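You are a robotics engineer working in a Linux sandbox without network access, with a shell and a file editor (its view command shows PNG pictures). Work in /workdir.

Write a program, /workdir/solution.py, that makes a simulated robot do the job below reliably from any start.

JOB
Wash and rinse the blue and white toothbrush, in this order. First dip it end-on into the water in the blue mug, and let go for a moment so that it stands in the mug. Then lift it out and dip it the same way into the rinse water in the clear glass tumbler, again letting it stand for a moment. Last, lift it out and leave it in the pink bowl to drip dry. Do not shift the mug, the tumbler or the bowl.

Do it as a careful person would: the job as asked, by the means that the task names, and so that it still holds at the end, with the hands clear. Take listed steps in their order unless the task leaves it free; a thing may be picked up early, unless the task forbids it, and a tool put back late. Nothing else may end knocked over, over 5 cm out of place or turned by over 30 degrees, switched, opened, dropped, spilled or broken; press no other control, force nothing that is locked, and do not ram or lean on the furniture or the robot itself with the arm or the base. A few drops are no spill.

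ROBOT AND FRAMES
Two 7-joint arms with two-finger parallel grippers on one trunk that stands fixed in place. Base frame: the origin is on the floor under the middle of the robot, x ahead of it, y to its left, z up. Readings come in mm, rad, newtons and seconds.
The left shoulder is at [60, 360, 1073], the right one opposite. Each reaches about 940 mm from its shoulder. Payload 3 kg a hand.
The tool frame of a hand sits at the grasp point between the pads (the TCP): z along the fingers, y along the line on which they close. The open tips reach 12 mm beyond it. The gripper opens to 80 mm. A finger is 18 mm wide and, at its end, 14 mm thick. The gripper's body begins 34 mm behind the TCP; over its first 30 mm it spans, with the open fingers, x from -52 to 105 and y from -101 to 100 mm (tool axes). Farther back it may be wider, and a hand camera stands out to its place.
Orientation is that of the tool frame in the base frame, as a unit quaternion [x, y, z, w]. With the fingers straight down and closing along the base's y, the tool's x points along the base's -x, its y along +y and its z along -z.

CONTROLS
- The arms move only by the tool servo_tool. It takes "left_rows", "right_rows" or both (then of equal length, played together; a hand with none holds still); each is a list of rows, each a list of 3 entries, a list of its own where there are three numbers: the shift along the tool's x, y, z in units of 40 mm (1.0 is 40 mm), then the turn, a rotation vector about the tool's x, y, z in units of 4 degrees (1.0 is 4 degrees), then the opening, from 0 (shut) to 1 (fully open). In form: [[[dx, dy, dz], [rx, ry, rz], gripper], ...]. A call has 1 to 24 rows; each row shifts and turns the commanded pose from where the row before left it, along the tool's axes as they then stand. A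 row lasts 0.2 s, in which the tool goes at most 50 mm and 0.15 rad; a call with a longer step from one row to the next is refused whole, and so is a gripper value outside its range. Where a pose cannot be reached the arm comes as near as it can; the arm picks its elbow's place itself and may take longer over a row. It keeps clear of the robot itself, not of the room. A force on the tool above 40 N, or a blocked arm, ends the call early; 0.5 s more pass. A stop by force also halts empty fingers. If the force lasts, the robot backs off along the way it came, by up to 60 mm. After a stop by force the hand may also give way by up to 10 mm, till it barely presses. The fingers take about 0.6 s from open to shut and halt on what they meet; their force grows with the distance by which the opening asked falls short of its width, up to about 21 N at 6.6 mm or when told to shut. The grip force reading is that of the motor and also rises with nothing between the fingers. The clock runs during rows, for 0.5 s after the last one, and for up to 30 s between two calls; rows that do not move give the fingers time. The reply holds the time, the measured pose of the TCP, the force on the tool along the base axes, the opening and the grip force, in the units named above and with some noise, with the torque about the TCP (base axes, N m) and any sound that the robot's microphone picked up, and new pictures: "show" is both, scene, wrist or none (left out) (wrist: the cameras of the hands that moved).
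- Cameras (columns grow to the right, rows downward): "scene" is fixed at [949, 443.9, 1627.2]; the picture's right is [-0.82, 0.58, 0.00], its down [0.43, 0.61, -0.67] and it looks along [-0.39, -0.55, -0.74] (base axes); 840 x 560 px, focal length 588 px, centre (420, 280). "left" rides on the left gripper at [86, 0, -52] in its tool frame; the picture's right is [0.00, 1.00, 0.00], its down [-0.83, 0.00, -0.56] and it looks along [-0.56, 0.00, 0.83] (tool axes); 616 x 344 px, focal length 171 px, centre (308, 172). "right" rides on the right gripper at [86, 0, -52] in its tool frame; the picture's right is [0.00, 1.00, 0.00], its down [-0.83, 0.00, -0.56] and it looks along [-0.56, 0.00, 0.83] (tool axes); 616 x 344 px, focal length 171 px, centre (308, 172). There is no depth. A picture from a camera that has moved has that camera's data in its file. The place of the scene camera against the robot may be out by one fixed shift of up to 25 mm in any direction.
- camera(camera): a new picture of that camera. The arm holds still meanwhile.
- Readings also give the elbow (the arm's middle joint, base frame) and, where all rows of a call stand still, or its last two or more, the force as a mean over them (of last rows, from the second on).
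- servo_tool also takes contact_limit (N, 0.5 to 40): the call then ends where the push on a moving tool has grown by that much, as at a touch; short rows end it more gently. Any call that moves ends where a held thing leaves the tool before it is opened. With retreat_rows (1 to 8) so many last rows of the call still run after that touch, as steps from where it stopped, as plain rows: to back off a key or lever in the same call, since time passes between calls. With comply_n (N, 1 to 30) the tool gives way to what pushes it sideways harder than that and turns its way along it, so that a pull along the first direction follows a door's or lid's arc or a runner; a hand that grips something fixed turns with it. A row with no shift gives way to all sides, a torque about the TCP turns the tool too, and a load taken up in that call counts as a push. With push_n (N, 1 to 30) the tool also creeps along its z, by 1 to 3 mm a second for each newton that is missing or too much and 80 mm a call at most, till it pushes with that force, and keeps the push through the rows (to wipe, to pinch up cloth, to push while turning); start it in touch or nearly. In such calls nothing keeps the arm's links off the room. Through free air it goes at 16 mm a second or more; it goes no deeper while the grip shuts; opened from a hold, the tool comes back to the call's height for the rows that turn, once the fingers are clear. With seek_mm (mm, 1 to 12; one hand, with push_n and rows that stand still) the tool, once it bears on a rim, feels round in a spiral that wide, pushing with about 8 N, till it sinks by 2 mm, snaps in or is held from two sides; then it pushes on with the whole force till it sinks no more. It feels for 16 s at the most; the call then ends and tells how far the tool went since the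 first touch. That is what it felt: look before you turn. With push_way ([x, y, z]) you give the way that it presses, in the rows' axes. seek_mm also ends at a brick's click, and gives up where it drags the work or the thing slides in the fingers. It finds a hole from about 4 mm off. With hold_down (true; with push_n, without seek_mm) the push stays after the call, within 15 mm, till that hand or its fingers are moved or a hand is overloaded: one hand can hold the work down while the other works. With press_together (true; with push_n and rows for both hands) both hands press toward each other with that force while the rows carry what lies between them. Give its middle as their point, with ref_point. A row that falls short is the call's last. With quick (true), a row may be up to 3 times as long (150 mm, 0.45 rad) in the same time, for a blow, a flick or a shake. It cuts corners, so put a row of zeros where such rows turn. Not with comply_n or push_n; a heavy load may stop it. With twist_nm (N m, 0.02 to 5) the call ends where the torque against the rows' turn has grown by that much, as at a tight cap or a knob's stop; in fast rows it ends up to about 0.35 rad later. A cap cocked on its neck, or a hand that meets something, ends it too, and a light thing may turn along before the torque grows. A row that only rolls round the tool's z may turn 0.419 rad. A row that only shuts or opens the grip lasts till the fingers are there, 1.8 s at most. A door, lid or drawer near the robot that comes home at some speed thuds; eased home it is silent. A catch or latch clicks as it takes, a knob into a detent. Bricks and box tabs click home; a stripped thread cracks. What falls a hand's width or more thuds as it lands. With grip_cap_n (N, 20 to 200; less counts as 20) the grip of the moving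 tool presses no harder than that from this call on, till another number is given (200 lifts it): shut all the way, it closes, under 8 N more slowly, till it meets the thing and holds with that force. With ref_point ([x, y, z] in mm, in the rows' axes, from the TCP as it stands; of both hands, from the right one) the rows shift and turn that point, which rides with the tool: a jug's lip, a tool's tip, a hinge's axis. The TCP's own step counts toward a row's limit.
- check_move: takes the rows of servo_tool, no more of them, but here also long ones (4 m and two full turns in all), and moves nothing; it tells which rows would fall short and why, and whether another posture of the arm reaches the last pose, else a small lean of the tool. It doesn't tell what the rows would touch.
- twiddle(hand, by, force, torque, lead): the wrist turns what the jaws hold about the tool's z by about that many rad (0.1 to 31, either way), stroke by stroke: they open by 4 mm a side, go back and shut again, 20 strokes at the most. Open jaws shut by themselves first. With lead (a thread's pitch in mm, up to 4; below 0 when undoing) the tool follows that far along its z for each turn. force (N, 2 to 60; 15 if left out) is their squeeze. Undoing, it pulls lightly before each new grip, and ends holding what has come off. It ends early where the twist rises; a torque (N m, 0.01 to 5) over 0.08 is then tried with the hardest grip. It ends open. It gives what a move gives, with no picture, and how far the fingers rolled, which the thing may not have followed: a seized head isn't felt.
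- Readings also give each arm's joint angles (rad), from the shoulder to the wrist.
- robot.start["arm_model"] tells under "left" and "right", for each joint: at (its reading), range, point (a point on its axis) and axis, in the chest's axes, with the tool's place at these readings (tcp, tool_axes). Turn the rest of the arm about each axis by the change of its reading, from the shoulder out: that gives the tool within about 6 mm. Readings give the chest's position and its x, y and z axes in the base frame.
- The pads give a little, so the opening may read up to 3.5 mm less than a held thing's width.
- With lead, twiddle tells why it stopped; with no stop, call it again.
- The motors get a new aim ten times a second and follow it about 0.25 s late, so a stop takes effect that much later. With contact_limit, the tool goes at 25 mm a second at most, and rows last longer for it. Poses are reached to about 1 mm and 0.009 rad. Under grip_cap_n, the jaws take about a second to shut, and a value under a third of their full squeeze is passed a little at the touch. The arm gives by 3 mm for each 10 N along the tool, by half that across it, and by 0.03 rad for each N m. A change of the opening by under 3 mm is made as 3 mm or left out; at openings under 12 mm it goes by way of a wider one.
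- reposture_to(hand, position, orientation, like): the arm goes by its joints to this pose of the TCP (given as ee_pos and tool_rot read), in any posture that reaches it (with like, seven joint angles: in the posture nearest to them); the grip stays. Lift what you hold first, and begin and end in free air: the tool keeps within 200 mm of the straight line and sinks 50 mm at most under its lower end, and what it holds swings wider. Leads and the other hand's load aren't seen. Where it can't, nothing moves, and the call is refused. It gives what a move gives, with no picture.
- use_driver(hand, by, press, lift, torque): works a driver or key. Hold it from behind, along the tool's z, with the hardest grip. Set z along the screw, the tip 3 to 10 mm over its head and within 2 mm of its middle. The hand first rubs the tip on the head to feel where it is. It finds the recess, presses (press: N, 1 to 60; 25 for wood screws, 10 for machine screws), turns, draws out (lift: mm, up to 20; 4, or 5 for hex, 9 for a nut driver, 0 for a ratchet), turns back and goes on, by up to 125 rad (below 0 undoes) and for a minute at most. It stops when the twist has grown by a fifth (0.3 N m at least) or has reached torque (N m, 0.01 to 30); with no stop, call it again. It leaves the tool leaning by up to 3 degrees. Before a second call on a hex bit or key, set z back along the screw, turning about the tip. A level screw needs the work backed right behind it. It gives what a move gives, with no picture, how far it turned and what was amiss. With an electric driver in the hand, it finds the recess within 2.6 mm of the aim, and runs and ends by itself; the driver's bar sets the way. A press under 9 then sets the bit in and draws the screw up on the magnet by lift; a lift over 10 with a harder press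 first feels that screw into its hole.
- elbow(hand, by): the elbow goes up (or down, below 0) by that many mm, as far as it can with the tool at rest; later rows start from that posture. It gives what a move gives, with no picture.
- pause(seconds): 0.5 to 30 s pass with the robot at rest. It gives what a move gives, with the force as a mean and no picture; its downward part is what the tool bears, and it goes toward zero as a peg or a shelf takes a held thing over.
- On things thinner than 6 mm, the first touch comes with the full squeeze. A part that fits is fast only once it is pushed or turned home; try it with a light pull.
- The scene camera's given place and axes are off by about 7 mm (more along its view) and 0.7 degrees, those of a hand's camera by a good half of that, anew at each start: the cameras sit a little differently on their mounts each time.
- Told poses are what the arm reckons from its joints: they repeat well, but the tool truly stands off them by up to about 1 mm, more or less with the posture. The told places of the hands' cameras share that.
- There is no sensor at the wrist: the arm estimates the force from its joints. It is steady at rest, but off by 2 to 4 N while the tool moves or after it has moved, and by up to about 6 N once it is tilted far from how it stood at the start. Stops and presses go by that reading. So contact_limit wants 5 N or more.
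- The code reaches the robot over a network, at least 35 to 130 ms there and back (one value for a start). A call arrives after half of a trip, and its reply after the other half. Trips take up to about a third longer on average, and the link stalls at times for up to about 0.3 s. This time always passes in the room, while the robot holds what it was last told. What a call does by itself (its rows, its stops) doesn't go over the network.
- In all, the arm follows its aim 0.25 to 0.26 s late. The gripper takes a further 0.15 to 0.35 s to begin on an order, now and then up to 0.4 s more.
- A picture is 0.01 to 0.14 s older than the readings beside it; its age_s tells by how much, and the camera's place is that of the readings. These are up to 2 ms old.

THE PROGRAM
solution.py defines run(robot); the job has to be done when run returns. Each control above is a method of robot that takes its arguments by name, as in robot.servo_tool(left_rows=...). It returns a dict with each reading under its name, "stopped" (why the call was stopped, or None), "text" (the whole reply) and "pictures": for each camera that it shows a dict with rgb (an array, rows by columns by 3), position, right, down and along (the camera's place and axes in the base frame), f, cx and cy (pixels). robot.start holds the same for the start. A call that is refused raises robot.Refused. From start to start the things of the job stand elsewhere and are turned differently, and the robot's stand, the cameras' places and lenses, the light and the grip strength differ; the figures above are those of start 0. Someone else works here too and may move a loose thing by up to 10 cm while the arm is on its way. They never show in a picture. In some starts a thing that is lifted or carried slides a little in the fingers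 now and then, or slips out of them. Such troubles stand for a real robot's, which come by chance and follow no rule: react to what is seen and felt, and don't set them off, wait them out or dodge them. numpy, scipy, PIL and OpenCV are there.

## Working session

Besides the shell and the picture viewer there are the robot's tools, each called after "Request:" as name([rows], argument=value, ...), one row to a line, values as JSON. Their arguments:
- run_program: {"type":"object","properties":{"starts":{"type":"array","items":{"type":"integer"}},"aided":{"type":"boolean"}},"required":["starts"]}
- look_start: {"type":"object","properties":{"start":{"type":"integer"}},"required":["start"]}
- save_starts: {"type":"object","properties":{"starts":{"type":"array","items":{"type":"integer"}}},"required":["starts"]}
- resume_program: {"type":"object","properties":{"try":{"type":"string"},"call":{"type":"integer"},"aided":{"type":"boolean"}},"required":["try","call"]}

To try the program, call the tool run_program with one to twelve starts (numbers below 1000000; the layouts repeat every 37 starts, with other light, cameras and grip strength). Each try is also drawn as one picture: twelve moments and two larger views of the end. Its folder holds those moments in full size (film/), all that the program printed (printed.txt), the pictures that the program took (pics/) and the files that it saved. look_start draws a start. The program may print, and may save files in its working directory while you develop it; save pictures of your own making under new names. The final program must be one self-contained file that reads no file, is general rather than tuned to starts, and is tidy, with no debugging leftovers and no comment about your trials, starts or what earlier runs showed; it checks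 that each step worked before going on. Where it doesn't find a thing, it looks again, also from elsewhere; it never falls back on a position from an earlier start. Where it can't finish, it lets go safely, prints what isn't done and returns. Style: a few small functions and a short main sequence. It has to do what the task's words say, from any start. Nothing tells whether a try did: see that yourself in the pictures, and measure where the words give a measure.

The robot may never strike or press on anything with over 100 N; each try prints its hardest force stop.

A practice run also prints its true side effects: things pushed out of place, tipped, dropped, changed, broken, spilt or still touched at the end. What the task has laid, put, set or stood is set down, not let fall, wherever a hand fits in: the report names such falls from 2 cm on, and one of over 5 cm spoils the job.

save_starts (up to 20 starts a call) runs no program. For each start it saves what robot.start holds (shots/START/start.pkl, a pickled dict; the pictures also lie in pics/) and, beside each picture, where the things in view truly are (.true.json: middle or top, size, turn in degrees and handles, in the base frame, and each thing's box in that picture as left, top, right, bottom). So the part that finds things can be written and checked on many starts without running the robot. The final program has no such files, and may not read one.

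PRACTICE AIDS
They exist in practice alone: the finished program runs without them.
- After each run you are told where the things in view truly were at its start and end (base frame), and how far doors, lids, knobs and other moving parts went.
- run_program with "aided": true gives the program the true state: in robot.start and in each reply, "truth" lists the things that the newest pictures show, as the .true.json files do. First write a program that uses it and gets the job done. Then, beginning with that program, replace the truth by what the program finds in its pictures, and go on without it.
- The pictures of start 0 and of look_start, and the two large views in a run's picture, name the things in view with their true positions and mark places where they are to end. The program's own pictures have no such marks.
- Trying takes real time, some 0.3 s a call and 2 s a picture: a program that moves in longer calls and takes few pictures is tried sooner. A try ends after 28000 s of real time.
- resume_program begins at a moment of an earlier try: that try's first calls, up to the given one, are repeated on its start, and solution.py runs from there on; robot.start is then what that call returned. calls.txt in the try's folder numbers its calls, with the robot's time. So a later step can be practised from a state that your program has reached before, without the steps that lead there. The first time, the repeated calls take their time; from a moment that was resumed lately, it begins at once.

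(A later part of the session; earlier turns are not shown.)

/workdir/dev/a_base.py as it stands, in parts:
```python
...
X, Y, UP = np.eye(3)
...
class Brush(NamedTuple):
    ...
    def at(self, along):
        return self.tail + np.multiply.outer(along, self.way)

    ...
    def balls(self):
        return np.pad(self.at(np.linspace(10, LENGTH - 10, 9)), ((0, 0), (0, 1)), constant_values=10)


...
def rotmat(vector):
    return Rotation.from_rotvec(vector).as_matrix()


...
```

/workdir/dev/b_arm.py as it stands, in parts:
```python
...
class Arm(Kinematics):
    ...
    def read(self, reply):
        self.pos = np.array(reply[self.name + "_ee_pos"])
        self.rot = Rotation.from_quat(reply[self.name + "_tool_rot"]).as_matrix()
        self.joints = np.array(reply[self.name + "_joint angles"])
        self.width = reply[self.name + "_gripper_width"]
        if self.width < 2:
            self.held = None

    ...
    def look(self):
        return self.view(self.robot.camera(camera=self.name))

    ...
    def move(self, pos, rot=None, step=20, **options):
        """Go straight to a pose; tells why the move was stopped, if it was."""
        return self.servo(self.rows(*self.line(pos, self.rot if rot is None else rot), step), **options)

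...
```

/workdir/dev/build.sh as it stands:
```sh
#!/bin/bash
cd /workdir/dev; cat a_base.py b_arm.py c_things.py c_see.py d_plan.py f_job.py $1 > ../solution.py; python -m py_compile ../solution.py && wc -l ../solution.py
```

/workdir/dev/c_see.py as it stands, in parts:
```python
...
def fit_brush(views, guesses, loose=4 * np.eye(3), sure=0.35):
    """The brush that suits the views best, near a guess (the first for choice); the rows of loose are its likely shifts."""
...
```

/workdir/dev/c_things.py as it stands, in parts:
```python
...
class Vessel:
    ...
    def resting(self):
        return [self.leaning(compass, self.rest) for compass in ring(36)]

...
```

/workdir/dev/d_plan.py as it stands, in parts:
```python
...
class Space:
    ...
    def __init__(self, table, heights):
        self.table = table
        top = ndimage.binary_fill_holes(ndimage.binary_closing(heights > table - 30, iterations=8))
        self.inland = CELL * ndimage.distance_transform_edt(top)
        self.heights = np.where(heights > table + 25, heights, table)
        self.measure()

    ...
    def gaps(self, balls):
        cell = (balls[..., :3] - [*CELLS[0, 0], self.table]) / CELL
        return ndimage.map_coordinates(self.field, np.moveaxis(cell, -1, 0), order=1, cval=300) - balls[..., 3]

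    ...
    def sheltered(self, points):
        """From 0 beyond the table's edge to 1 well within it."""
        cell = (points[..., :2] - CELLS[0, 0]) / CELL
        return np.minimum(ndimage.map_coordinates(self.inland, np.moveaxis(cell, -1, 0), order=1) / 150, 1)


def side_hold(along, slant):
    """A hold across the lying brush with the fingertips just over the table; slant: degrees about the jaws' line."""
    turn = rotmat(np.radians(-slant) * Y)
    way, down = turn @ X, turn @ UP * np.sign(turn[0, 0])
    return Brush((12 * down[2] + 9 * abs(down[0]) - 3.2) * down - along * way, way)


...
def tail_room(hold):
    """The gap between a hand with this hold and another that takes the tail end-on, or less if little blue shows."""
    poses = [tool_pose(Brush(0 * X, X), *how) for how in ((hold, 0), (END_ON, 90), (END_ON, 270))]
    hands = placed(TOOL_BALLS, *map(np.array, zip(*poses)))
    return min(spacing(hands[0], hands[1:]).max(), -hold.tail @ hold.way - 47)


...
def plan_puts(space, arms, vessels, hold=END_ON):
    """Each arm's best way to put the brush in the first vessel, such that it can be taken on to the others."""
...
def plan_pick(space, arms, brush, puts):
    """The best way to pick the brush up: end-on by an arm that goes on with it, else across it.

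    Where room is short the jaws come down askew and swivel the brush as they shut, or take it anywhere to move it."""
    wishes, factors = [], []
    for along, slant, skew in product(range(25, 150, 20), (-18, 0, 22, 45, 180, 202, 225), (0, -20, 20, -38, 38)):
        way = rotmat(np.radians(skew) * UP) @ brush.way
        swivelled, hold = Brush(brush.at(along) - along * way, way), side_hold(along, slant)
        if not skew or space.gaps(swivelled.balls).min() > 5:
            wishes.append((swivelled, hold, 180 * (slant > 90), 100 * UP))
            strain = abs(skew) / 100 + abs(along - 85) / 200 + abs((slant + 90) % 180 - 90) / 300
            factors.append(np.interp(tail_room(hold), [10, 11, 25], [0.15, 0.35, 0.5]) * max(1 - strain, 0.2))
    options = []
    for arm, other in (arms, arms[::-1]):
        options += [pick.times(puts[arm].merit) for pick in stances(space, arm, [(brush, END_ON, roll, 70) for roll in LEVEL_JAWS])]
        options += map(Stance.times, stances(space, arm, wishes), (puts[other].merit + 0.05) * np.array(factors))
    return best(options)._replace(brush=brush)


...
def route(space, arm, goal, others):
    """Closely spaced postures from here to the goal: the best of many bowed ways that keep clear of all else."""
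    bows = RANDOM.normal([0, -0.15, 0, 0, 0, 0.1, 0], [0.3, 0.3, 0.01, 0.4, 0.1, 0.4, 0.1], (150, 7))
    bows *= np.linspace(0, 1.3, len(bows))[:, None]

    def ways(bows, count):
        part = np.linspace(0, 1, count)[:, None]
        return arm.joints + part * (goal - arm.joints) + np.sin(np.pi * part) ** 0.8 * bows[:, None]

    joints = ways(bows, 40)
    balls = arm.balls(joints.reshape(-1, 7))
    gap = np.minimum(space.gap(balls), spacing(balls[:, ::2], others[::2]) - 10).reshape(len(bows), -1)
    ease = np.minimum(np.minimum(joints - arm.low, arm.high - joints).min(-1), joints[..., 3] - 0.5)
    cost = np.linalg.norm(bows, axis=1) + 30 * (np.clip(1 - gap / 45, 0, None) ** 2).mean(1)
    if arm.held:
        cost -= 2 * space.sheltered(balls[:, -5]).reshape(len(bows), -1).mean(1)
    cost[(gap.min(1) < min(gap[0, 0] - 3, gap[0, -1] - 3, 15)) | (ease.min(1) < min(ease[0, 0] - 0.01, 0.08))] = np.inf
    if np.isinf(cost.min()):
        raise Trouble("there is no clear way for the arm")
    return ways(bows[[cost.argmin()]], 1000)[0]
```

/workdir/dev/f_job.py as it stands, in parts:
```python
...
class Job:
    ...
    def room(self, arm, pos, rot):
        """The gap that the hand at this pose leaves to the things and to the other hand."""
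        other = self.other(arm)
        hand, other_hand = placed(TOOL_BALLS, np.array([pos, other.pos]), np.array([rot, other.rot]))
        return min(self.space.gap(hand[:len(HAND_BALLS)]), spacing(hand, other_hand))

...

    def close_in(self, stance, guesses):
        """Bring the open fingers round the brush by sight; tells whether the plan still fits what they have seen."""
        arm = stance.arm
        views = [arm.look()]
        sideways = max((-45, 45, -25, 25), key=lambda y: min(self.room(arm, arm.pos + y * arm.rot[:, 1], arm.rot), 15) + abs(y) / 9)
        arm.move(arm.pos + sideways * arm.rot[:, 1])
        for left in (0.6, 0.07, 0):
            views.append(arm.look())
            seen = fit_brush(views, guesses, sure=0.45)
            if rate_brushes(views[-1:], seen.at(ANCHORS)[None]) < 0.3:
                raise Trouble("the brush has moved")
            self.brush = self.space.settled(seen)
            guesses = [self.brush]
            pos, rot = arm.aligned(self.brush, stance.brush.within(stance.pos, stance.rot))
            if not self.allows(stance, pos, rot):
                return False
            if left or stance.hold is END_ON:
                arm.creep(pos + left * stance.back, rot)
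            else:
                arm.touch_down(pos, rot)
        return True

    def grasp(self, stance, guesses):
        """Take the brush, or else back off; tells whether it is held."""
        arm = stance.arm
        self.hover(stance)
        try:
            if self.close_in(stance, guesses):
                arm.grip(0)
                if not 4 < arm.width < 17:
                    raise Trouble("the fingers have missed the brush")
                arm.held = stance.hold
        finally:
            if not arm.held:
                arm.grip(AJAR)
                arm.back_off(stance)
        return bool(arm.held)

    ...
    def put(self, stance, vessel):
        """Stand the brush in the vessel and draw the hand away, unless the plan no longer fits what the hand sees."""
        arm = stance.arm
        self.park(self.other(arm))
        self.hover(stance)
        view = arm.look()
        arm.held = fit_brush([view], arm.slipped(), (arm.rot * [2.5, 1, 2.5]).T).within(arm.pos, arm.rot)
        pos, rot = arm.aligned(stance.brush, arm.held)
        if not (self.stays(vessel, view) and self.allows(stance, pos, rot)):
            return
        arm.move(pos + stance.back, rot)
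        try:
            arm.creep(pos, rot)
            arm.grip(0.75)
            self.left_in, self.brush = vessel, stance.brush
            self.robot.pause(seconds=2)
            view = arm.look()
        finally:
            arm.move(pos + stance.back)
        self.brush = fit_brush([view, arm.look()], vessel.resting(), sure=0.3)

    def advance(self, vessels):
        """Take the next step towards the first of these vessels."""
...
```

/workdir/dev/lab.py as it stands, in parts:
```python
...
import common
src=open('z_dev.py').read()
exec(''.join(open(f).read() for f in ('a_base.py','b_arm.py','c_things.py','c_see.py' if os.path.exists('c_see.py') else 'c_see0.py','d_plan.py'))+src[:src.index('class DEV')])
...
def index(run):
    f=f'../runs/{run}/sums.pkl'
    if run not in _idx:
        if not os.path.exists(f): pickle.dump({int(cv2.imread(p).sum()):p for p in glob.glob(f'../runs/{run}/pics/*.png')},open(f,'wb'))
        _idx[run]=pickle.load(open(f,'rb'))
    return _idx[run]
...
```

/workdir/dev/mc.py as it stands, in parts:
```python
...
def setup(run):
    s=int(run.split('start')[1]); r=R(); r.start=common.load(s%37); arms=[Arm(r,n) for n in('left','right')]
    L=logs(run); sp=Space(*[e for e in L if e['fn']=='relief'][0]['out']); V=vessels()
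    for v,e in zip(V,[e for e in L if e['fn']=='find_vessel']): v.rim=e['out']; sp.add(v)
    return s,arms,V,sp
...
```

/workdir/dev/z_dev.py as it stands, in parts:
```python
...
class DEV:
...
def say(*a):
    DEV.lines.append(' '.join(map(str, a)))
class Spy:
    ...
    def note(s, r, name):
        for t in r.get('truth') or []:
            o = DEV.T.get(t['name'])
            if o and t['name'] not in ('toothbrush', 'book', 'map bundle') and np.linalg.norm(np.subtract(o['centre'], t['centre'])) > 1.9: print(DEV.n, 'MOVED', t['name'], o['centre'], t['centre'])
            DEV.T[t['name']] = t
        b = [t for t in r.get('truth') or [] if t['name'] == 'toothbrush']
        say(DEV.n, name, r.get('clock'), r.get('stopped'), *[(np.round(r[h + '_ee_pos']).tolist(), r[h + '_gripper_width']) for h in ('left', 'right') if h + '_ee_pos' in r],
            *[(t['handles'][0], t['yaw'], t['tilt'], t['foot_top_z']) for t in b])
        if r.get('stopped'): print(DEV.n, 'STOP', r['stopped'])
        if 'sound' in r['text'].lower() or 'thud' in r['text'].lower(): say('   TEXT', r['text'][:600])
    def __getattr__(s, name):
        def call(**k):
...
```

```bash
cd /workdir/dev; python - <<'EOF'
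def sub(f,a,b):
    s=open(f).read(); assert s.count(a)==1,(f,a,s.count(a)); open(f,'w').write(s.replace(a,b))
def between(f,a,b,new):
    s=open(f).read(); i=s.index(a); j=s.index(b,i); open(f,'w').write(s[:i]+new+s[j:])
sub('d_plan.py','''        self.heights = np.where(heights > table + 25, heights, table)
''','''        heights = np.where(heights > table + 55, heights, ndimage.grey_opening(heights, 5))  # low specks are noise
        self.heights = np.where(heights > table + 25, heights, table)
''')
between('d_plan.py','    for along, slant, skew in product','    options = []','''    for along, slant in product((10, *range(25, 170, 20), 180), (-18, 0, 22, 45, 162, 180, 202, 225)):
        hold = side_hold(along, slant)
        worth = np.interp(tail_room(hold), [10, 11, 25], [0.15, 0.35, 0.5])
        for skew in (0, -20, 20, -38, 38):
            swivel = [Brush(brush.at(along) - along * way, way) for way in rotmat(np.outer(np.radians([skew / 2, skew]), UP)) @ brush.way]
            if not skew or min(space.gaps(place.balls).min() for place in swivel) > 0:
                wishes.append((swivel[-1], hold, 180 * (slant > 90), 100 * UP))
                strain = abs(skew) / 100 + abs(along - 85) / 200 + abs((slant + 90) % 180 - 90) / 300
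                factors.append(worth * max(1 - strain, 0.2))
''')
sub('d_plan.py','''    if arm.held:
        cost -= 2 * space.sheltered(balls[:, -5]).reshape(len(bows), -1).mean(1)
''','''    if arm.held:  # keep the brush low over the table, in case it slips
        cost += (balls[:, -5, 2] / 400 - 2 * space.sheltered(balls[:, -5])).reshape(len(bows), -1).mean(1)
''')
sub('f_job.py','''    def close_in(self, stance, guesses):
        """Bring the open fingers round the brush by sight; tells whether the plan still fits what they have seen."""
        arm = stance.arm
        views = [arm.look()]
        sideways = max((-45, 45, -25, 25), key=lambda y: min(self.room(arm, arm.pos + y * arm.rot[:, 1], arm.rot), 15) + abs(y) / 9)
        arm.move(arm.pos + sideways * arm.rot[:, 1])
''','''    def sidestep(self, arm):
        """Move the hand aside, where there is room, so that its next view gives depth."""
        shift = max((-45, 45, -25, 25), key=lambda y: min(self.room(arm, arm.pos + y * arm.rot[:, 1], arm.rot), 15) + abs(y) / 9)
        arm.move(arm.pos + shift * arm.rot[:, 1])

    def close_in(self, stance, guesses):
        """Bring the open fingers round the brush by sight; tells whether the plan still fits what they have seen."""
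        arm = stance.arm
        views = [arm.look()]
        self.sidestep(arm)
''')
sub('f_job.py','''            self.robot.pause(seconds=2)
            view = arm.look()
        finally:
            arm.move(pos + stance.back)
        self.brush = fit_brush([view, arm.look()], vessel.resting(), sure=0.3)
''','''            self.robot.pause(seconds=2)
        finally:
            arm.move(pos + stance.back)
        view = arm.look()
        self.sidestep(arm)
        self.brush = fit_brush([view, arm.look()], vessel.resting(), sure=0.3)
''')
sub('f_job.py','4 < arm.width < 17','4 < arm.width < 20')
sub('z_dev.py',"        if r.get('stopped'): print(DEV.n, 'STOP', r['stopped'])","        if r.get('stopped') and not ('as was asked' in r['stopped'] and '/pick' in DEV.stage): print(DEV.n, 'STOP', DEV.stage, r['stopped'][:80])")
sub('z_dev.py',"        if 'sound' in r['text'].lower() or 'thud' in r['text'].lower(): say('   TEXT', r['text'][:600])\n","")
EOF
./build.sh z_dev.py; export OMP_NUM_THREADS=1; python mc.py 010_start{111,112,118,121,132} > /tmp/a.txt & python mc.py 010_start{137,142,117,125,135} > /tmp/b.txt; wait; cat /tmp/a.txt /tmp/b.txt
cat > t_cam.py <<'EOF'
from mc import *
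for run in sys.argv[1:]:
    s,arms,V,sp=setup(run); print(s,[[(round(float(p.merit),2),round(float(p.rot[2,0]),1)) for p in plan_puts(sp,arms,V[i:]).values()] for i in range(3)])
EOF
python t_cam.py 010_start{111,112,118,121,132,137,142,117,125,135}
```

```text
993 ../solution.py
111 {'start': 'H', 'moved': 'mHHHHmmHmHmm', 'dropped': 'H00mHHH0HHmH'} [np.float64(0.51), np.float64(0.49)] 28
112 {'start': 'H', 'moved': 'mmHHHHHHHHHH', 'dropped': 'HHHmHHmH0HmH'} [np.float64(0.54), np.float64(0.51)] 24
118 {'start': 'H', 'moved': 'HHmmHHmmmHmm', 'dropped': 'H0HH0HmHHmHH'} [np.float64(0.55), np.float64(0.5)] 23
121 {'start': 'H', 'moved': 'HmHmHmmHHHHH', 'dropped': 'H0HmHH0H0mH0'} [np.float64(0.49), np.float64(0.0)] 24
132 {'start': 'H', 'moved': 'HHHHHHHHHH0H', 'dropped': '00HHH0mm00HH'} [np.float64(0.48), np.float64(0.48)] 30
{'start': 0.0, 'moved': 0.02, 'dropped': 0.25}
137 {'start': 'm', 'moved': 'HHHHHHHHHHHH', 'dropped': 'mmHHHHHmHHHm'} [np.float64(0.49), np.float64(0.52)] 22
142 {'start': 'H', 'moved': 'HHHHHHmHHHHH', 'dropped': 'HHHHmmHmHHHH'} [np.float64(0.51), np.float64(0.49)] 32
117 {'start': 'H', 'moved': 'HHHHHHHHHHHH', 'dropped': 'HmHHHH0HHHHH'} [np.float64(0.52), np.float64(0.49)] 26
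125 {'start': 'H', 'moved': 'HHHHHHHHHHHH', 'dropped': 'm0HHHHH0H0HH'} [np.float64(0.49), np.float64(0.0)] 33
135 {'start': 'H', 'moved': 'HHHHHHHHHHHH', 'dropped': 'HH0HmHmHHHm0'} [np.float64(0.52), np.float64(0.48)] 22
{'start': 0.0, 'moved': 0.0, 'dropped': 0.1}
111 [[(0.51, 0.4), (0.49, 0.4)], [(0.67, 0.3), (0.65, 0.3)], [(0.88, 0.8), (0.88, 0.8)]]
112 [[(0.54, 0.3), (0.51, 0.3)], [(0.71, 0.3), (0.67, 0.3)], [(0.87, 0.8), (0.89, 0.8)]]
118 [[(0.55, 0.4), (0.5, 0.3)], [(0.71, 0.3), (0.66, 0.3)], [(0.87, 0.7), (0.88, 0.8)]]
121 [[(0.49, 0.3), (0.0, 0.3)], [(0.67, 0.4), (0.65, 0.3)], [(0.88, 0.8), (0.89, 0.8)]]
132 [[(0.48, 0.3), (0.48, 0.3)], [(0.65, 0.3), (0.65, 0.3)], [(0.86, 0.8), (0.89, 0.8)]]
137 [[(0.49, 0.3), (0.52, 0.4)], [(0.67, 0.4), (0.66, 0.3)], [(0.88, 0.7), (0.89, 0.8)]]
142 [[(0.51, 0.3), (0.49, 0.4)], [(0.67, 0.4), (0.65, 0.3)], [(0.88, 0.8), (0.88, 0.8)]]
117 [[(0.52, 0.4), (0.49, 0.3)], [(0.71, 0.3), (0.67, 0.3)], [(0.87, 0.8), (0.89, 0.8)]]
125 [[(0.49, 0.3), (0.0, 0.3)], [(0.67, 0.4), (0.65, 0.3)], [(0.88, 0.8), (0.89, 0.8)]]
135 [[(0.52, 0.4), (0.48, 0.3)], [(0.71, 0.3), (0.66, 0.3)], [(0.87, 0.8), (0.89, 0.8)]]
```

```bash
cd /workdir/dev; ls; wc -l *.py; cat a_base.py b_arm.py
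```

```text
a_base.py
b_arm.py
build.sh
c_see.py
c_see0.py
c_things.py
cal.py
common.py
d_plan.py
data.py
e1.py
e2.py
e3.py
e4.py
e5.py
f_job.py
fing.py
kin.py
lab.py
m0.jpg
m16.jpg
m24.jpg
m32.jpg
m8.jpg
mc.py
mc2.py
mc_draw.py
mot.py
plan0.py
port.py
reach.py
rel.py
st.py
st2.py
t_bad.py
t_bl.py
t_cam.py
t_chk.py
t_draw.py
t_fit.py
t_ho.py
t_plan.py
t_rest.py
t_rim.py
t_ring.py
t_ring2.py
t_search.py
t_shift.py
t_show.py
t_sym.py
t_ves.py
top.py
z.jpg
z2.jpg
z3.jpg
z_dev.py
z_stub.py
    68 a_base.py
   190 b_arm.py
   176 c_see.py
    65 c_see0.py
    39 c_things.py
    37 cal.py
    44 common.py
   197 d_plan.py
    13 data.py
    28 e1.py
    43 e2.py
    14 e3.py
    92 e4.py
    20 e5.py
   226 f_job.py
    20 fing.py
    47 kin.py
    43 lab.py
    39 mc.py
    20 mc2.py
    10 mc_draw.py
    59 mot.py
    75 plan0.py
    15 port.py
    34 reach.py
    11 rel.py
    30 st.py
    30 st2.py
    14 t_bad.py
    13 t_bl.py
     3 t_cam.py
    12 t_chk.py
    10 t_draw.py
    32 t_fit.py
     4 t_ho.py
    34 t_plan.py
    15 t_rest.py
    17 t_rim.py
    27 t_ring.py
    12 t_ring2.py
    20 t_search.py
    13 t_shift.py
    12 t_show.py
    38 t_sym.py
     9 t_ves.py
    15 top.py
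    97 z_dev.py
    17 z_stub.py
  2099 total
"""Wash a toothbrush in the mug, rinse it in the tumbler and leave it in the bowl.

Both hand cameras scan the table for the things and for a height map of the clutter. One hand picks
the brush up and offers its tail to the other, which holds it end-on, head down, with the brush and
the vessel both in view of its camera. Lengths are in mm, in the base frame unless a name says otherwise.
"""
from dataclasses import dataclass
from itertools import product
from typing import NamedTuple

import cv2
import numpy as np
from scipy import ndimage
from scipy.spatial.transform import Rotation

X, Y, UP = np.eye(3)
FINGERS_DOWN = np.diag([-1.0, 1.0, -1.0])
RANDOM = np.random.default_rng(0)

LENGTH = 190.0        # of the brush; places on it are counted from its tail
BLUE_GRIP = (24.0, 95.0)
AJAR = 0.5            # opening with which the fingers go round the brush


class Brush(NamedTuple):
    tail: np.ndarray
    way: np.ndarray  # unit vector from the tail to the head

    def at(self, along):
        return self.tail + np.multiply.outer(along, self.way)

    def within(self, pos, rot):
        """The same in the frame of a tool with this pose."""
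        return Brush((self.tail - pos) @ rot, self.way @ rot)

    def apart(self, other):
        return np.linalg.norm(self.at([0, LENGTH]) - other.at([0, LENGTH]), axis=1).max()

    @property
    def balls(self):
        return np.pad(self.at(np.linspace(10, LENGTH - 10, 9)), ((0, 0), (0, 1)), constant_values=10)


class Trouble(Exception):
    """A step has not worked out."""


def unit(v):
    return v / np.linalg.norm(v, axis=-1, keepdims=True)


def rotmat(vector):
    return Rotation.from_rotvec(vector).as_matrix()


def rotvec(matrix):
    return Rotation.from_matrix(matrix).as_rotvec()


def ring(count):
    """Level unit vectors all round the compass."""
    angle = np.linspace(0, 2 * np.pi, count, endpoint=False)
    return np.stack([np.cos(angle), np.sin(angle), 0 * angle], -1)


def grid(*axes):
    return np.stack(np.meshgrid(*axes, indexing="ij"), -1).astype(float)


# ---------------------------------------------------------------- arms

# Balls (x, y, z, radius; tool frame) that wrap the hand with its camera and wrist, and the fingers when ajar.
HAND_BALLS = np.array(
    [[x, y, -45, 12] for x in (-10, 10) for y in np.linspace(-90, 90, 9)]
    + [[0, y, -80, 27] for y in np.linspace(-76, 76, 5)]
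    + [[-38, 0, -57, 21], [-38, 0, -74, 21], [95, 0, -67, 21], [55, 0, -87, 15], [0, -62, -133, 35], [0, 62, -133, 35]]
    + [[0, 0, z, 50] for z in (-145, -200, -260)])
FINGER_BALLS = np.array([[0, 26, 3, 11], [0, -26, 3, 11], [0, 36, -22, 13], [0, -36, -22, 13]])
TOOL_BALLS = np.vstack([HAND_BALLS, FINGER_BALLS])


def placed(balls, pos, rot):
    """Balls of the tool frame at each of many tool poses."""
    centres = pos[:, None] + balls[:, :3] @ rot.transpose(0, 2, 1)
    return np.dstack([centres, np.broadcast_to(balls[:, 3], centres.shape[:2])])


def spacing(these, those):
    """The least gap between two sets of balls."""
    a, b = these[..., :, None, :], those[..., None, :, :]
    return (np.linalg.norm(a[..., :3] - b[..., :3], axis=-1) - a[..., 3] - b[..., 3]).min((-1, -2))


class Kinematics:
    REST = np.array([0.2, 0.2, 0.1, 1.7, 0.0, 1.7, -0.8])

    def __init__(self, start, name):
        model = start["arm_model"][name]
        chest, axes = np.array(start["chest position"]), np.array(start["chest axes"])
        self.at = np.array(model["at"])
        self.low, self.high = np.array(model["range"]).T
        self.points = chest + np.array(model["point"]) @ axes
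        self.axes = unit(np.array(model["axis"]) @ axes)
        self.tcp = chest + np.array(model["tcp"]) @ axes
        self.tool = Rotation.from_matrix((np.array(model["tool_axes"]) @ axes).T).as_matrix()

    def forward(self, joints):
        """Tool poses and the joints' points and axes for many postures."""
        turn, shift, points, axes = np.tile(np.eye(3), (len(joints), 1, 1)), 0.0, [], []
        for point, axis, angle in zip(self.points, self.axes, (joints - self.at).T):
            points.append(turn @ point + shift)
            axes.append(turn @ axis)
            turn = turn @ rotmat(np.outer(angle, axis))
            shift = points[-1] - turn @ point
        return turn @ self.tcp + shift, turn @ self.tool, np.stack(points, 1), np.stack(axes, 1)

    def inverse(self, pos, rot, seed):
        """Postures for many tool poses, and their ease: the room (rad) to a joint's stop or a straight elbow."""
        joints = np.array(np.broadcast_to(seed, (len(pos), 7)))
        for i in range(40):
            at, turned, points, axes = self.forward(joints)
            miss = np.hstack([(pos - at) / 300, rotvec(rot @ turned.transpose(0, 2, 1))])
            jac = np.dstack([np.cross(axes, at[:, None] - points) / 300, axes])
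            back = jac @ np.linalg.inv(jac.transpose(0, 2, 1) @ jac + 0.003 * np.eye(6))
            pull = (self.REST - joints) * [0, 0, 0.3, 0, 0.1, 0, 0] * (i < 25)
            step = pull + (back @ (miss - (pull[:, None] @ jac)[:, 0])[..., None])[..., 0]
            step /= np.maximum(1, abs(step).max(1, keepdims=True) / 0.4)
            joints = np.clip(joints + step, self.low, self.high)
        ease = np.minimum(np.minimum(joints - self.low, self.high - joints).min(1) - 0.1, joints[:, 3] - 0.6)
        return joints, np.where(np.linalg.norm(miss, axis=1) < 0.004, ease, -1)

    def may_reach(self, pos, rot):
        """A quick test: is the wrist within the arm's length of the shoulder?"""
        wrist = pos - 207 * rot[:, :, 2] - self.points[0]
        along = (wrist * rot[:, :, 2]).sum(1)
        return np.hypot(np.linalg.norm(np.cross(wrist, rot[:, :, 2]), axis=1) - 88, along) < 717

    def forearm(self, joints):
        """Balls that wrap the arm from the elbow to the wrist."""
        _, _, points, axes = self.forward(joints)
        elbow, wrist, side = points[:, 3], points[:, 5], axes[:, 5]
        centres = [wrist + t * (elbow - wrist) + out * side
                   for t, out in ((0, 60), (0, -60), (0.25, 55), (0.25, -55), (0.5, 0), (0.75, 0), (1, 0))]
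        return np.pad(np.stack(centres, 1), ((0, 0), (0, 0), (0, 1)), constant_values=70)


class Arm(Kinematics):
    def __init__(self, robot, name):
        super().__init__(robot.start, name)
        self.robot, self.name, self.side = robot, name, np.sign(self.points[0, 1])
        self.opening = 1.0
        self.held = None  # the brush in the tool frame
        self.read(robot.start)
        self.camera_shift = camera_shift(View(robot.start["pictures"][name]), self.pos, self.rot)

    def read(self, reply):
        self.pos = np.array(reply[self.name + "_ee_pos"])
        self.rot = Rotation.from_quat(reply[self.name + "_tool_rot"]).as_matrix()
        self.joints = np.array(reply[self.name + "_joint angles"])
        self.width = reply[self.name + "_gripper_width"]
        if self.width < 2:
            self.held = None

    def view(self, reply):
        return View(reply["pictures"][self.name], self)

    def look(self):
        return self.view(self.robot.camera(camera=self.name))

    def balls(self, joints):
        """The arm, the hand and what it holds, for many postures."""
        tool = np.vstack([TOOL_BALLS, self.held.balls]) if self.held else TOOL_BALLS
        return np.hstack([self.forearm(joints), placed(tool, *self.forward(joints)[:2])])

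    def carried(self, hold):
        """Where a brush with this hold (tool frame) is."""
        return Brush(self.pos + self.rot @ hold.tail, self.rot @ hold.way)

    def slipped(self):
        """Where the held brush should be, and all the places to which it may have slid or swung in the fingers."""
        along = -self.held.tail @ self.held.way
        ways = rotmat(np.radians(np.arange(-56, 57, 7))[:, None] * Y) @ self.held.way
        holds = [Brush(self.held.at(along) - place * way, way) for way in ways for place in np.arange(0, along + 50, 6)]
        return [self.carried(hold) for hold in [self.held] + holds]

    def aligned(self, brush, hold):
        """The tool pose, turned least from here, at which this hold (tool frame) is at the brush's place."""
        rot = Rotation.align_vectors(brush.way, self.rot @ hold.way)[0].as_matrix() @ self.rot
        return brush.tail - rot @ hold.tail, rot

    def line(self, pos, rot):
        """Poses on the straight way from here."""
        part = np.linspace(0, 1, 200)[:, None]
        return self.pos + part * (pos - self.pos), self.rot @ rotmat(part * rotvec(self.rot.T @ rot))

    def rows(self, pos, rot, step):
        """Rows along closely spaced poses that start and end gently and go about step mm each."""
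        turns = rotvec(rot[:-1].transpose(0, 2, 1) @ rot[1:])
        gone = np.r_[0, np.maximum(np.linalg.norm(np.diff(pos, axis=0), axis=1), 330 * np.linalg.norm(turns, axis=1)).cumsum()]
        pace = np.arange(1.0, np.ceil(gone[-1] / step) + 4)
        pace = np.minimum(np.minimum(pace, pace[::-1]), 3).cumsum()
        stops = np.r_[0, np.searchsorted(gone, pace[:-1] / pace[-1] * gone[-1]), -1]
        pos, rot = np.r_[[self.pos], pos[stops[1:]]], np.r_[[self.rot], rot[stops[1:]]]
        return [[((pos[i + 1] - pos[i]) @ rot[i] / 40).tolist(), (np.degrees(rotvec(rot[i].T @ rot[i + 1])) / 4).tolist(),
                 self.opening] for i in range(len(pos) - 1)]

    def still(self, count):
        return [[[0, 0, 0], [0, 0, 0], self.opening]] * count

    def servo(self, rows, **options):
        laden = bool(self.held)
        for i in range(0, len(rows), 24):
            reply = self.robot.servo_tool(**{self.name + "_rows": rows[i:i + 24]}, **options)
            self.read(reply)
            if laden and not self.held:
                raise Trouble("the brush has slipped out of the fingers")
            if reply["stopped"]:
                return reply["stopped"]

    def move(self, pos, rot=None, step=20, **options):
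        """Go straight to a pose; tells why the move was stopped, if it was."""
        return self.servo(self.rows(*self.line(pos, self.rot if rot is None else rot), step), **options)

    def creep(self, pos, rot):
        """Go slowly to a pose; a touch may end the move just before it."""
        self.move(pos, rot, step=12, contact_limit=8)
        if np.linalg.norm(self.pos - pos) > 8:
            raise Trouble(f"the {self.name} hand has met something on its way")

    def touch_down(self, pos, rot):
        """Feel for what the brush lies on, so that the fingertips end just over it."""
        if self.move(pos - 7 * UP, rot, step=1.2, contact_limit=6):
            self.move(self.pos + 1.2 * UP)

    def grip(self, opening):
        self.opening, self.held = opening, None
        self.servo(self.still(3))

    def back_off(self, stance):
        self.move(stance.pos + stance.back)


def scan(robot, arms, aside):
    """Sweep the hands over the table together; gives rows of views taken side by side."""
    views = []
    for row, (x, z, lean) in enumerate(((300, 1260, 0), (440, 1200, 0), (590, 1150, 5), (740, 1140, 15))):
        rot, shots = rotmat(-np.radians(lean) * Y) @ FINGERS_DOWN, []
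        for y in np.array([75, 0, -75]) * (-1) ** row:
            moves = [arm.rows(*arm.line(np.array([x, y + 215 * arm.side, z]) + aside, rot), 38) for arm in arms]
            count = max(map(len, moves))
            reply = robot.servo_tool(**{arm.name + "_rows": rows + arm.still(count - len(rows)) for arm, rows in zip(arms, moves)},
                                     show="wrist")
            for arm in arms:
                arm.read(reply)
            shots.append([arm.view(reply) for arm in arms])
        views += zip(*shots)
    return views
```

```bash
cd /workdir/dev; cat c_things.py c_see.py
```

```text
# ---------------------------------------------------------------- vessels

@dataclass(eq=False)
class Vessel:
    name: str
    radius: float    # at the rim
    height: float
    circles: tuple   # that show in pictures: depth under the rim and radius
    tint: tuple      # within the first circle: logarithms of red over green and of green over blue
    sure: float      # the least rating by which it counts as seen
    raised: float    # how far over the table it may stand
    put: tuple       # lean (degrees) of the brush as it is let go; its tip's way off the axis and depth under the rim
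    rest: tuple      # the same once it stands by itself
    rim: np.ndarray = None  # the middle of it

    def leaning(self, compass, how):
        """The brush in this vessel, head down, with the head towards a compass direction."""
        lean, off, depth = how
        way = np.sin(np.radians(lean)) * compass - np.cos(np.radians(lean)) * UP
        return Brush(self.rim + off * compass - depth * UP - LENGTH * way, way)

    def resting(self):
        return [self.leaning(compass, self.rest) for compass in ring(36)]

    def contains(self, brush):
        tip = brush.at(LENGTH - 10) - self.rim
        return np.linalg.norm(tip[:2]) < self.radius + 10 and -self.height - 15 < tip[2] < -25 and brush.tail[2] > self.rim[2]

    def way_out(self, brush):
        """The shift that brings the brush's tip over the middle of the rim."""
        return self.rim + 30 * UP - brush.at(LENGTH)


def vessels():
    return [Vessel("mug", 39, 95, ((0, 40),), (0.02, 0.02), 0.45, 0, (24, 17, 82), (34, 30, 84)),
            Vessel("tumbler", 39, 92, ((47, 34.5), (0, 38), (80, 37)), (0.04, 0.04), 0.21, 0, (24, 15, 75), (37, 29, 77)),
            Vessel("pink bowl", 84, 76, ((0, 83.5),), (0.3, 0.1), 0.3, 200, (55, 28, 60), (59, 41, 66))]


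# ---------------------------------------------------------------- seeing

CELL = 6.0
CELLS = grid(np.arange(150, 1290, CELL), np.arange(-700, 700, CELL))  # of the height map
PAD_CORNER = np.array([9.0, 49.2, -5.0])  # of an open finger, on the camera's side (tool frame)
SPOTS = np.r_[5, 5, 5, np.arange(6, 104, 4), np.arange(108, 185, 10), 184, 184]  # places on the brush that are looked at
CAPS = (1 * (SPOTS == 184) - (SPOTS == 5))[:, None]  # those at which its ends are looked at in place of its sides
GIRTH = np.interp(SPOTS, [5, 50, 95, 125, 145, 160], [5, 6.6, 5.2, 3.8, 4, 6])  # its radius there
ON_GRIP = (SPOTS > BLUE_GRIP[0]) & (SPOTS < BLUE_GRIP[1])
ANCHORS = np.array([20.0, 120.0])  # two places that fix its pose


class View:
    def __init__(self, picture, arm=None):
        self.rgb, self.f, self.centre = picture["rgb"], picture["f"], np.array([picture["cx"], picture["cy"]])
        self.axes = np.column_stack([picture["right"], picture["down"], picture["along"]])
        self.place = picture["position"] + (arm.rot @ arm.camera_shift if arm else 0)
        self.logs = np.log(cv2.GaussianBlur(self.rgb.astype(np.float32), (0, 0), 0.6) + 15)
        self.logs[int(0.92 * len(self.rgb)):] = np.nan  # the hand's body

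    def pixels(self, points):
        local = (points - self.place) @ self.axes
        return self.centre - 0.5 + self.f * local[..., :2] / np.maximum(local[..., 2:], 1e-3)

    def colours(self, points):
        """The logarithms of red, green and blue at these points; NaN where they are out of sight."""
        where = self.pixels(points).astype(np.float32).clip(-9, 9999).reshape(len(points), -1, 2)
        return cv2.remap(self.logs, where, None, cv2.INTER_LINEAR, borderValue=(np.nan,) * 3).reshape(points.shape)


def likeness(view, ends):
    """For brushes with these anchor points: how well (0 to 1) each spot shows its colour and edges; NaN if unseen."""
    way = unit(ends[:, 1:] - ends[:, :1])
    axis = ends[:, :1] + (SPOTS - ANCHORS[0])[:, None] * way
    sight, radius = unit(view.place - axis), GIRTH[:, None]
    side = unit(np.cross(way, sight))
    front = np.where(CAPS, sight, np.cross(side, way))
    score = 1
    for turn in (-side, side):
        outward = np.where(CAPS, CAPS * np.cross(sight, side) + 0.2 * turn, turn)
        within, beside = view.colours(axis + radius * (front + 0.4 * outward)), view.colours(axis + (radius + 2.5) * outward)
        blue = within[..., 2] - within[..., 0]
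        white = np.exp(-(blue / 0.3) ** 2) * np.clip(within[..., 1] - 3.8, 0, 1)
        colour = np.where(ON_GRIP, np.clip(blue / 0.35, 0, 1), white)
        score = score * colour * (0.25 + 0.75 * np.tanh(np.linalg.norm(within - beside, axis=-1) / 0.6))
    return np.sqrt(score)


def rate_brushes(views, ends):
    """The mean likeness of both the blue and the white parts in these views; near views count most."""
    scores = np.array([likeness(view, ends) for view in views])
    near = np.array([np.linalg.norm(ends.mean(1) - view.place, axis=1) ** -2 for view in views])
    weights = (near / near.max(0))[..., None] * np.where(np.isnan(scores), 0.1, 1)
    spots = (weights * np.nan_to_num(scores)).sum(0), weights.sum(0)
    blue, white = (spots[0][:, part].sum(1) / spots[1][:, part].sum(1) for part in (ON_GRIP, ~ON_GRIP))
    return np.sqrt(blue * white)


def fit_brush(views, guesses, loose=4 * np.eye(3), sure=0.35):
    """The brush that suits the views best, near a guess (the first for choice); the rows of loose are its likely shifts."""
    guesses = np.resize([guess.at(ANCHORS) for guess in guesses], (max(len(guesses), 4000), 2, 3))
    ends = guesses + RANDOM.normal(size=guesses.shape) @ loose
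    hopeful = np.r_[0, rate_brushes(views, ends).argsort()[-100:]]
    guesses, ends = guesses[hopeful], ends[hopeful]
    for _ in range(20):
        stray = ((((ends[:, None] - guesses) @ np.linalg.inv(loose)) ** 2).sum((2, 3)) + 10 * (hopeful > 0)).min(1)
        elite = ends[(rate_brushes(views, ends) - 0.06 * np.log1p(stray / 8)).argsort()[-30:]]
        a, b, c = elite[RANDOM.integers(30, size=(3, 200))]
        ends = np.vstack([elite, a + 0.6 * (b - c) + 0.1 * RANDOM.normal(size=a.shape) @ loose])
    if rate_brushes(views, elite[-1:])[0] < sure:
        raise Trouble("the brush is not to be seen")
    first, second = elite[-1]
    way = unit(second - first)
    return Brush(first - ANCHORS[0] * way, way)


def search_brush(views, heights, vessels):
    """Try every thin blue patch as the grip of the lying brush, and every way in which it can stand in a vessel."""
    points = np.dstack([CELLS, ndimage.grey_opening(heights, 17) + 5])  # on broad tops
    blue = -blend(views, points)[0].sum(-1)
    thin = ndimage.gaussian_filter(ndimage.white_tophat(blue, 7), 2)
    peaks = np.where(thin == ndimage.maximum_filter(thin, 5), thin, 0).ravel().argsort()[-60:]
    lying = [Brush(point - along * way, way) for point in points.reshape(-1, 3)[peaks] for way in ring(48) for along in (45, 60, 75)]
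    return fit_brush(views, lying + 10 * [brush for vessel in vessels for brush in vessel.resting()], np.diag([3, 3, 2]))


def blend(views, points):
    """The mean tint and edge direction (a doubled angle) that the views show on a level grid; near views count most."""
    total = weight = 0
    for view in views:
        colours = view.colours(points)
        slope = cv2.Sobel(colours, -1, 0, 1) + 1j * cv2.Sobel(colours, -1, 1, 0)
        edge = (slope ** 2).sum(-1) * ((abs(slope) ** 2).sum(-1) + 0.1) ** -1
        seen = ~np.isnan(edge) & (view.pixels(points)[..., 1] < 0.63 * len(view.rgb))  # clear of the fingers
        near = (seen * np.linalg.norm(points - view.place, axis=-1) ** -3)[..., None]
        total, weight = total + near * np.nan_to_num(np.dstack([-np.diff(colours), edge.real, edge.imag])), weight + near
    return np.split(total / (weight + 1e-15), 2, -1)


def rate_rims(views, vessel, middle, span, pitch):
    """Places within span of middle, and how well (up to 1) each would do as the middle of the vessel's rim."""
    reach = int(vessel.radius / pitch) + 6
    steps = pitch * np.arange(-span // pitch - reach, span // pitch + reach + 1)
    points = middle + grid(steps, steps, [0])[:, :, 0]
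    offset = grid(*2 * [pitch * np.arange(-reach, reach + 1)]) @ [1, 1j]
    rings, tints = [], []
    for depth, radius in vessel.circles:
        tint, edge = blend(views, points - depth * UP)
        band, disc = np.exp(-0.5 * ((abs(offset) - radius) / max(pitch, radius / 30)) ** 2), abs(offset) < 0.7 * radius
        kernel = band / band.sum() * np.exp(2j * np.angle(offset))
        rings.append(cv2.filter2D(edge[..., 0], -1, kernel.real) + cv2.filter2D(edge[..., 1], -1, kernel.imag))
        tints.append(cv2.filter2D(tint, -1, disc / disc.sum()))
    score = np.mean(rings, 0) * np.exp(-((tints[0] - vessel.tint) ** 2).sum(-1) / 0.3 ** 2)
    return points[reach:-reach, reach:-reach].reshape(-1, 3), score[reach:-reach, reach:-reach].ravel()


def find_rim(views, vessel, others, middle, span, lifts=(0,)):
    """The best place for the vessel's rim that is clear of the other vessels."""
    pitch = vessel.radius / (20 if span > 200 else 35)
    points, score = map(np.concatenate, zip(*(rate_rims(views, vessel, middle + lift * UP, span, pitch) for lift in lifts)))
    for other in others:
        score[np.linalg.norm((points - other.rim)[:, :2], axis=1) < other.radius + vessel.radius - 10] = 0
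    if score.max() < vessel.sure:
        raise Trouble(f"the {vessel.name} is not to be seen")
    return points[score.argmax()]


def find_vessel(views, vessel, others, table):
    rim = find_rim(views, vessel, others, np.array([700, 0, table + vessel.height]), 450, np.arange(0, vessel.raised + 1, 16))
    return find_rim(views, vessel, others, rim, 20, np.arange(-12, 13, 2) if vessel.raised else [0])


def camera_shift(view, pos, rot):
    """How far a hand's camera sits from its told place (tool frame), by the edges of the open fingers' pads."""
    along = np.linspace(1, 15, 8)[:, None]
    edge = np.vstack([PAD_CORNER + along * UP, PAD_CORNER - along * X])
    outward = np.repeat([[0, 0.8, 0], [0, 0.4, -0.6]], len(along), 0)

    def brightness(points, shifts):
        both = np.vstack([points, points * [1, -1, 1]])
        return np.nan_to_num(view.colours(pos + (both - shifts[:, None]) @ rot.T).mean(-1))

    shift = np.zeros(3)
    for step in (1, 1 / 12):
        shifts = shift + step * grid(*3 * [np.arange(-15, 16)]).reshape(-1, 3)
        rise = (brightness(edge + outward, shifts) - brightness(edge - outward, shifts)).reshape(len(shifts), 4, -1).mean(2)
        shift = shifts[np.sqrt(rise.clip(0)).mean(1).argmax()]
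    return shift


def cloud(a, b):
    """The points that two views from side by side both show."""
    if (b.place - a.place) @ a.axes[:, 0] < 0:
        a, b = b, a
    base, right = np.linalg.norm(b.place - a.place), unit(b.place - a.place)
    down, f, reach = unit(np.cross(a.axes[:, 2], right)), 1.5 * a.f, 144
    rays = np.cross(right, down) + grid(np.arange(-255, 225), np.arange(-450 - reach, 450)) @ [down, right] / f
    pair = [cv2.remap(view.rgb, view.pixels(view.place + 1000 * rays).astype(np.float32), None, cv2.INTER_LINEAR) for view in (a, b)]
    matcher = cv2.StereoSGBM_create(0, reach, 5, P1=600, P2=3600, disp12MaxDiff=1, uniquenessRatio=10,
                                    speckleWindowSize=150, speckleRange=1, mode=cv2.STEREO_SGBM_MODE_HH)
    parallax = matcher.compute(*pair) / 16
    seen = parallax > f * base / 750
    return a.place + rays[seen] * (f * base / parallax[seen])[:, None]


def relief(clouds):
    """The table's height, and over each cell the highest level on which three clouds agree."""
    levels = np.arange(600, 1110, 10.0)
    bins = [np.r_[c - step / 2, c[-1] + step / 2] for c, step in ((CELLS[:, 0, 0], CELL), (CELLS[0, :, 1], CELL), (levels, 10))]
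    votes = sum(ndimage.maximum_filter(np.histogramdd(points, bins)[0] > 0, (1, 1, 3)).astype(int) for points in clouds)
    table, z = levels[votes.sum((0, 1)).argmax()], np.concatenate(clouds)[:, 2]
    for _ in range(3):
        table = np.median(z[abs(z - table) < 15])
    return table, ndimage.grey_closing(((votes >= 3) * (levels - 10)).max(-1), 3)
```

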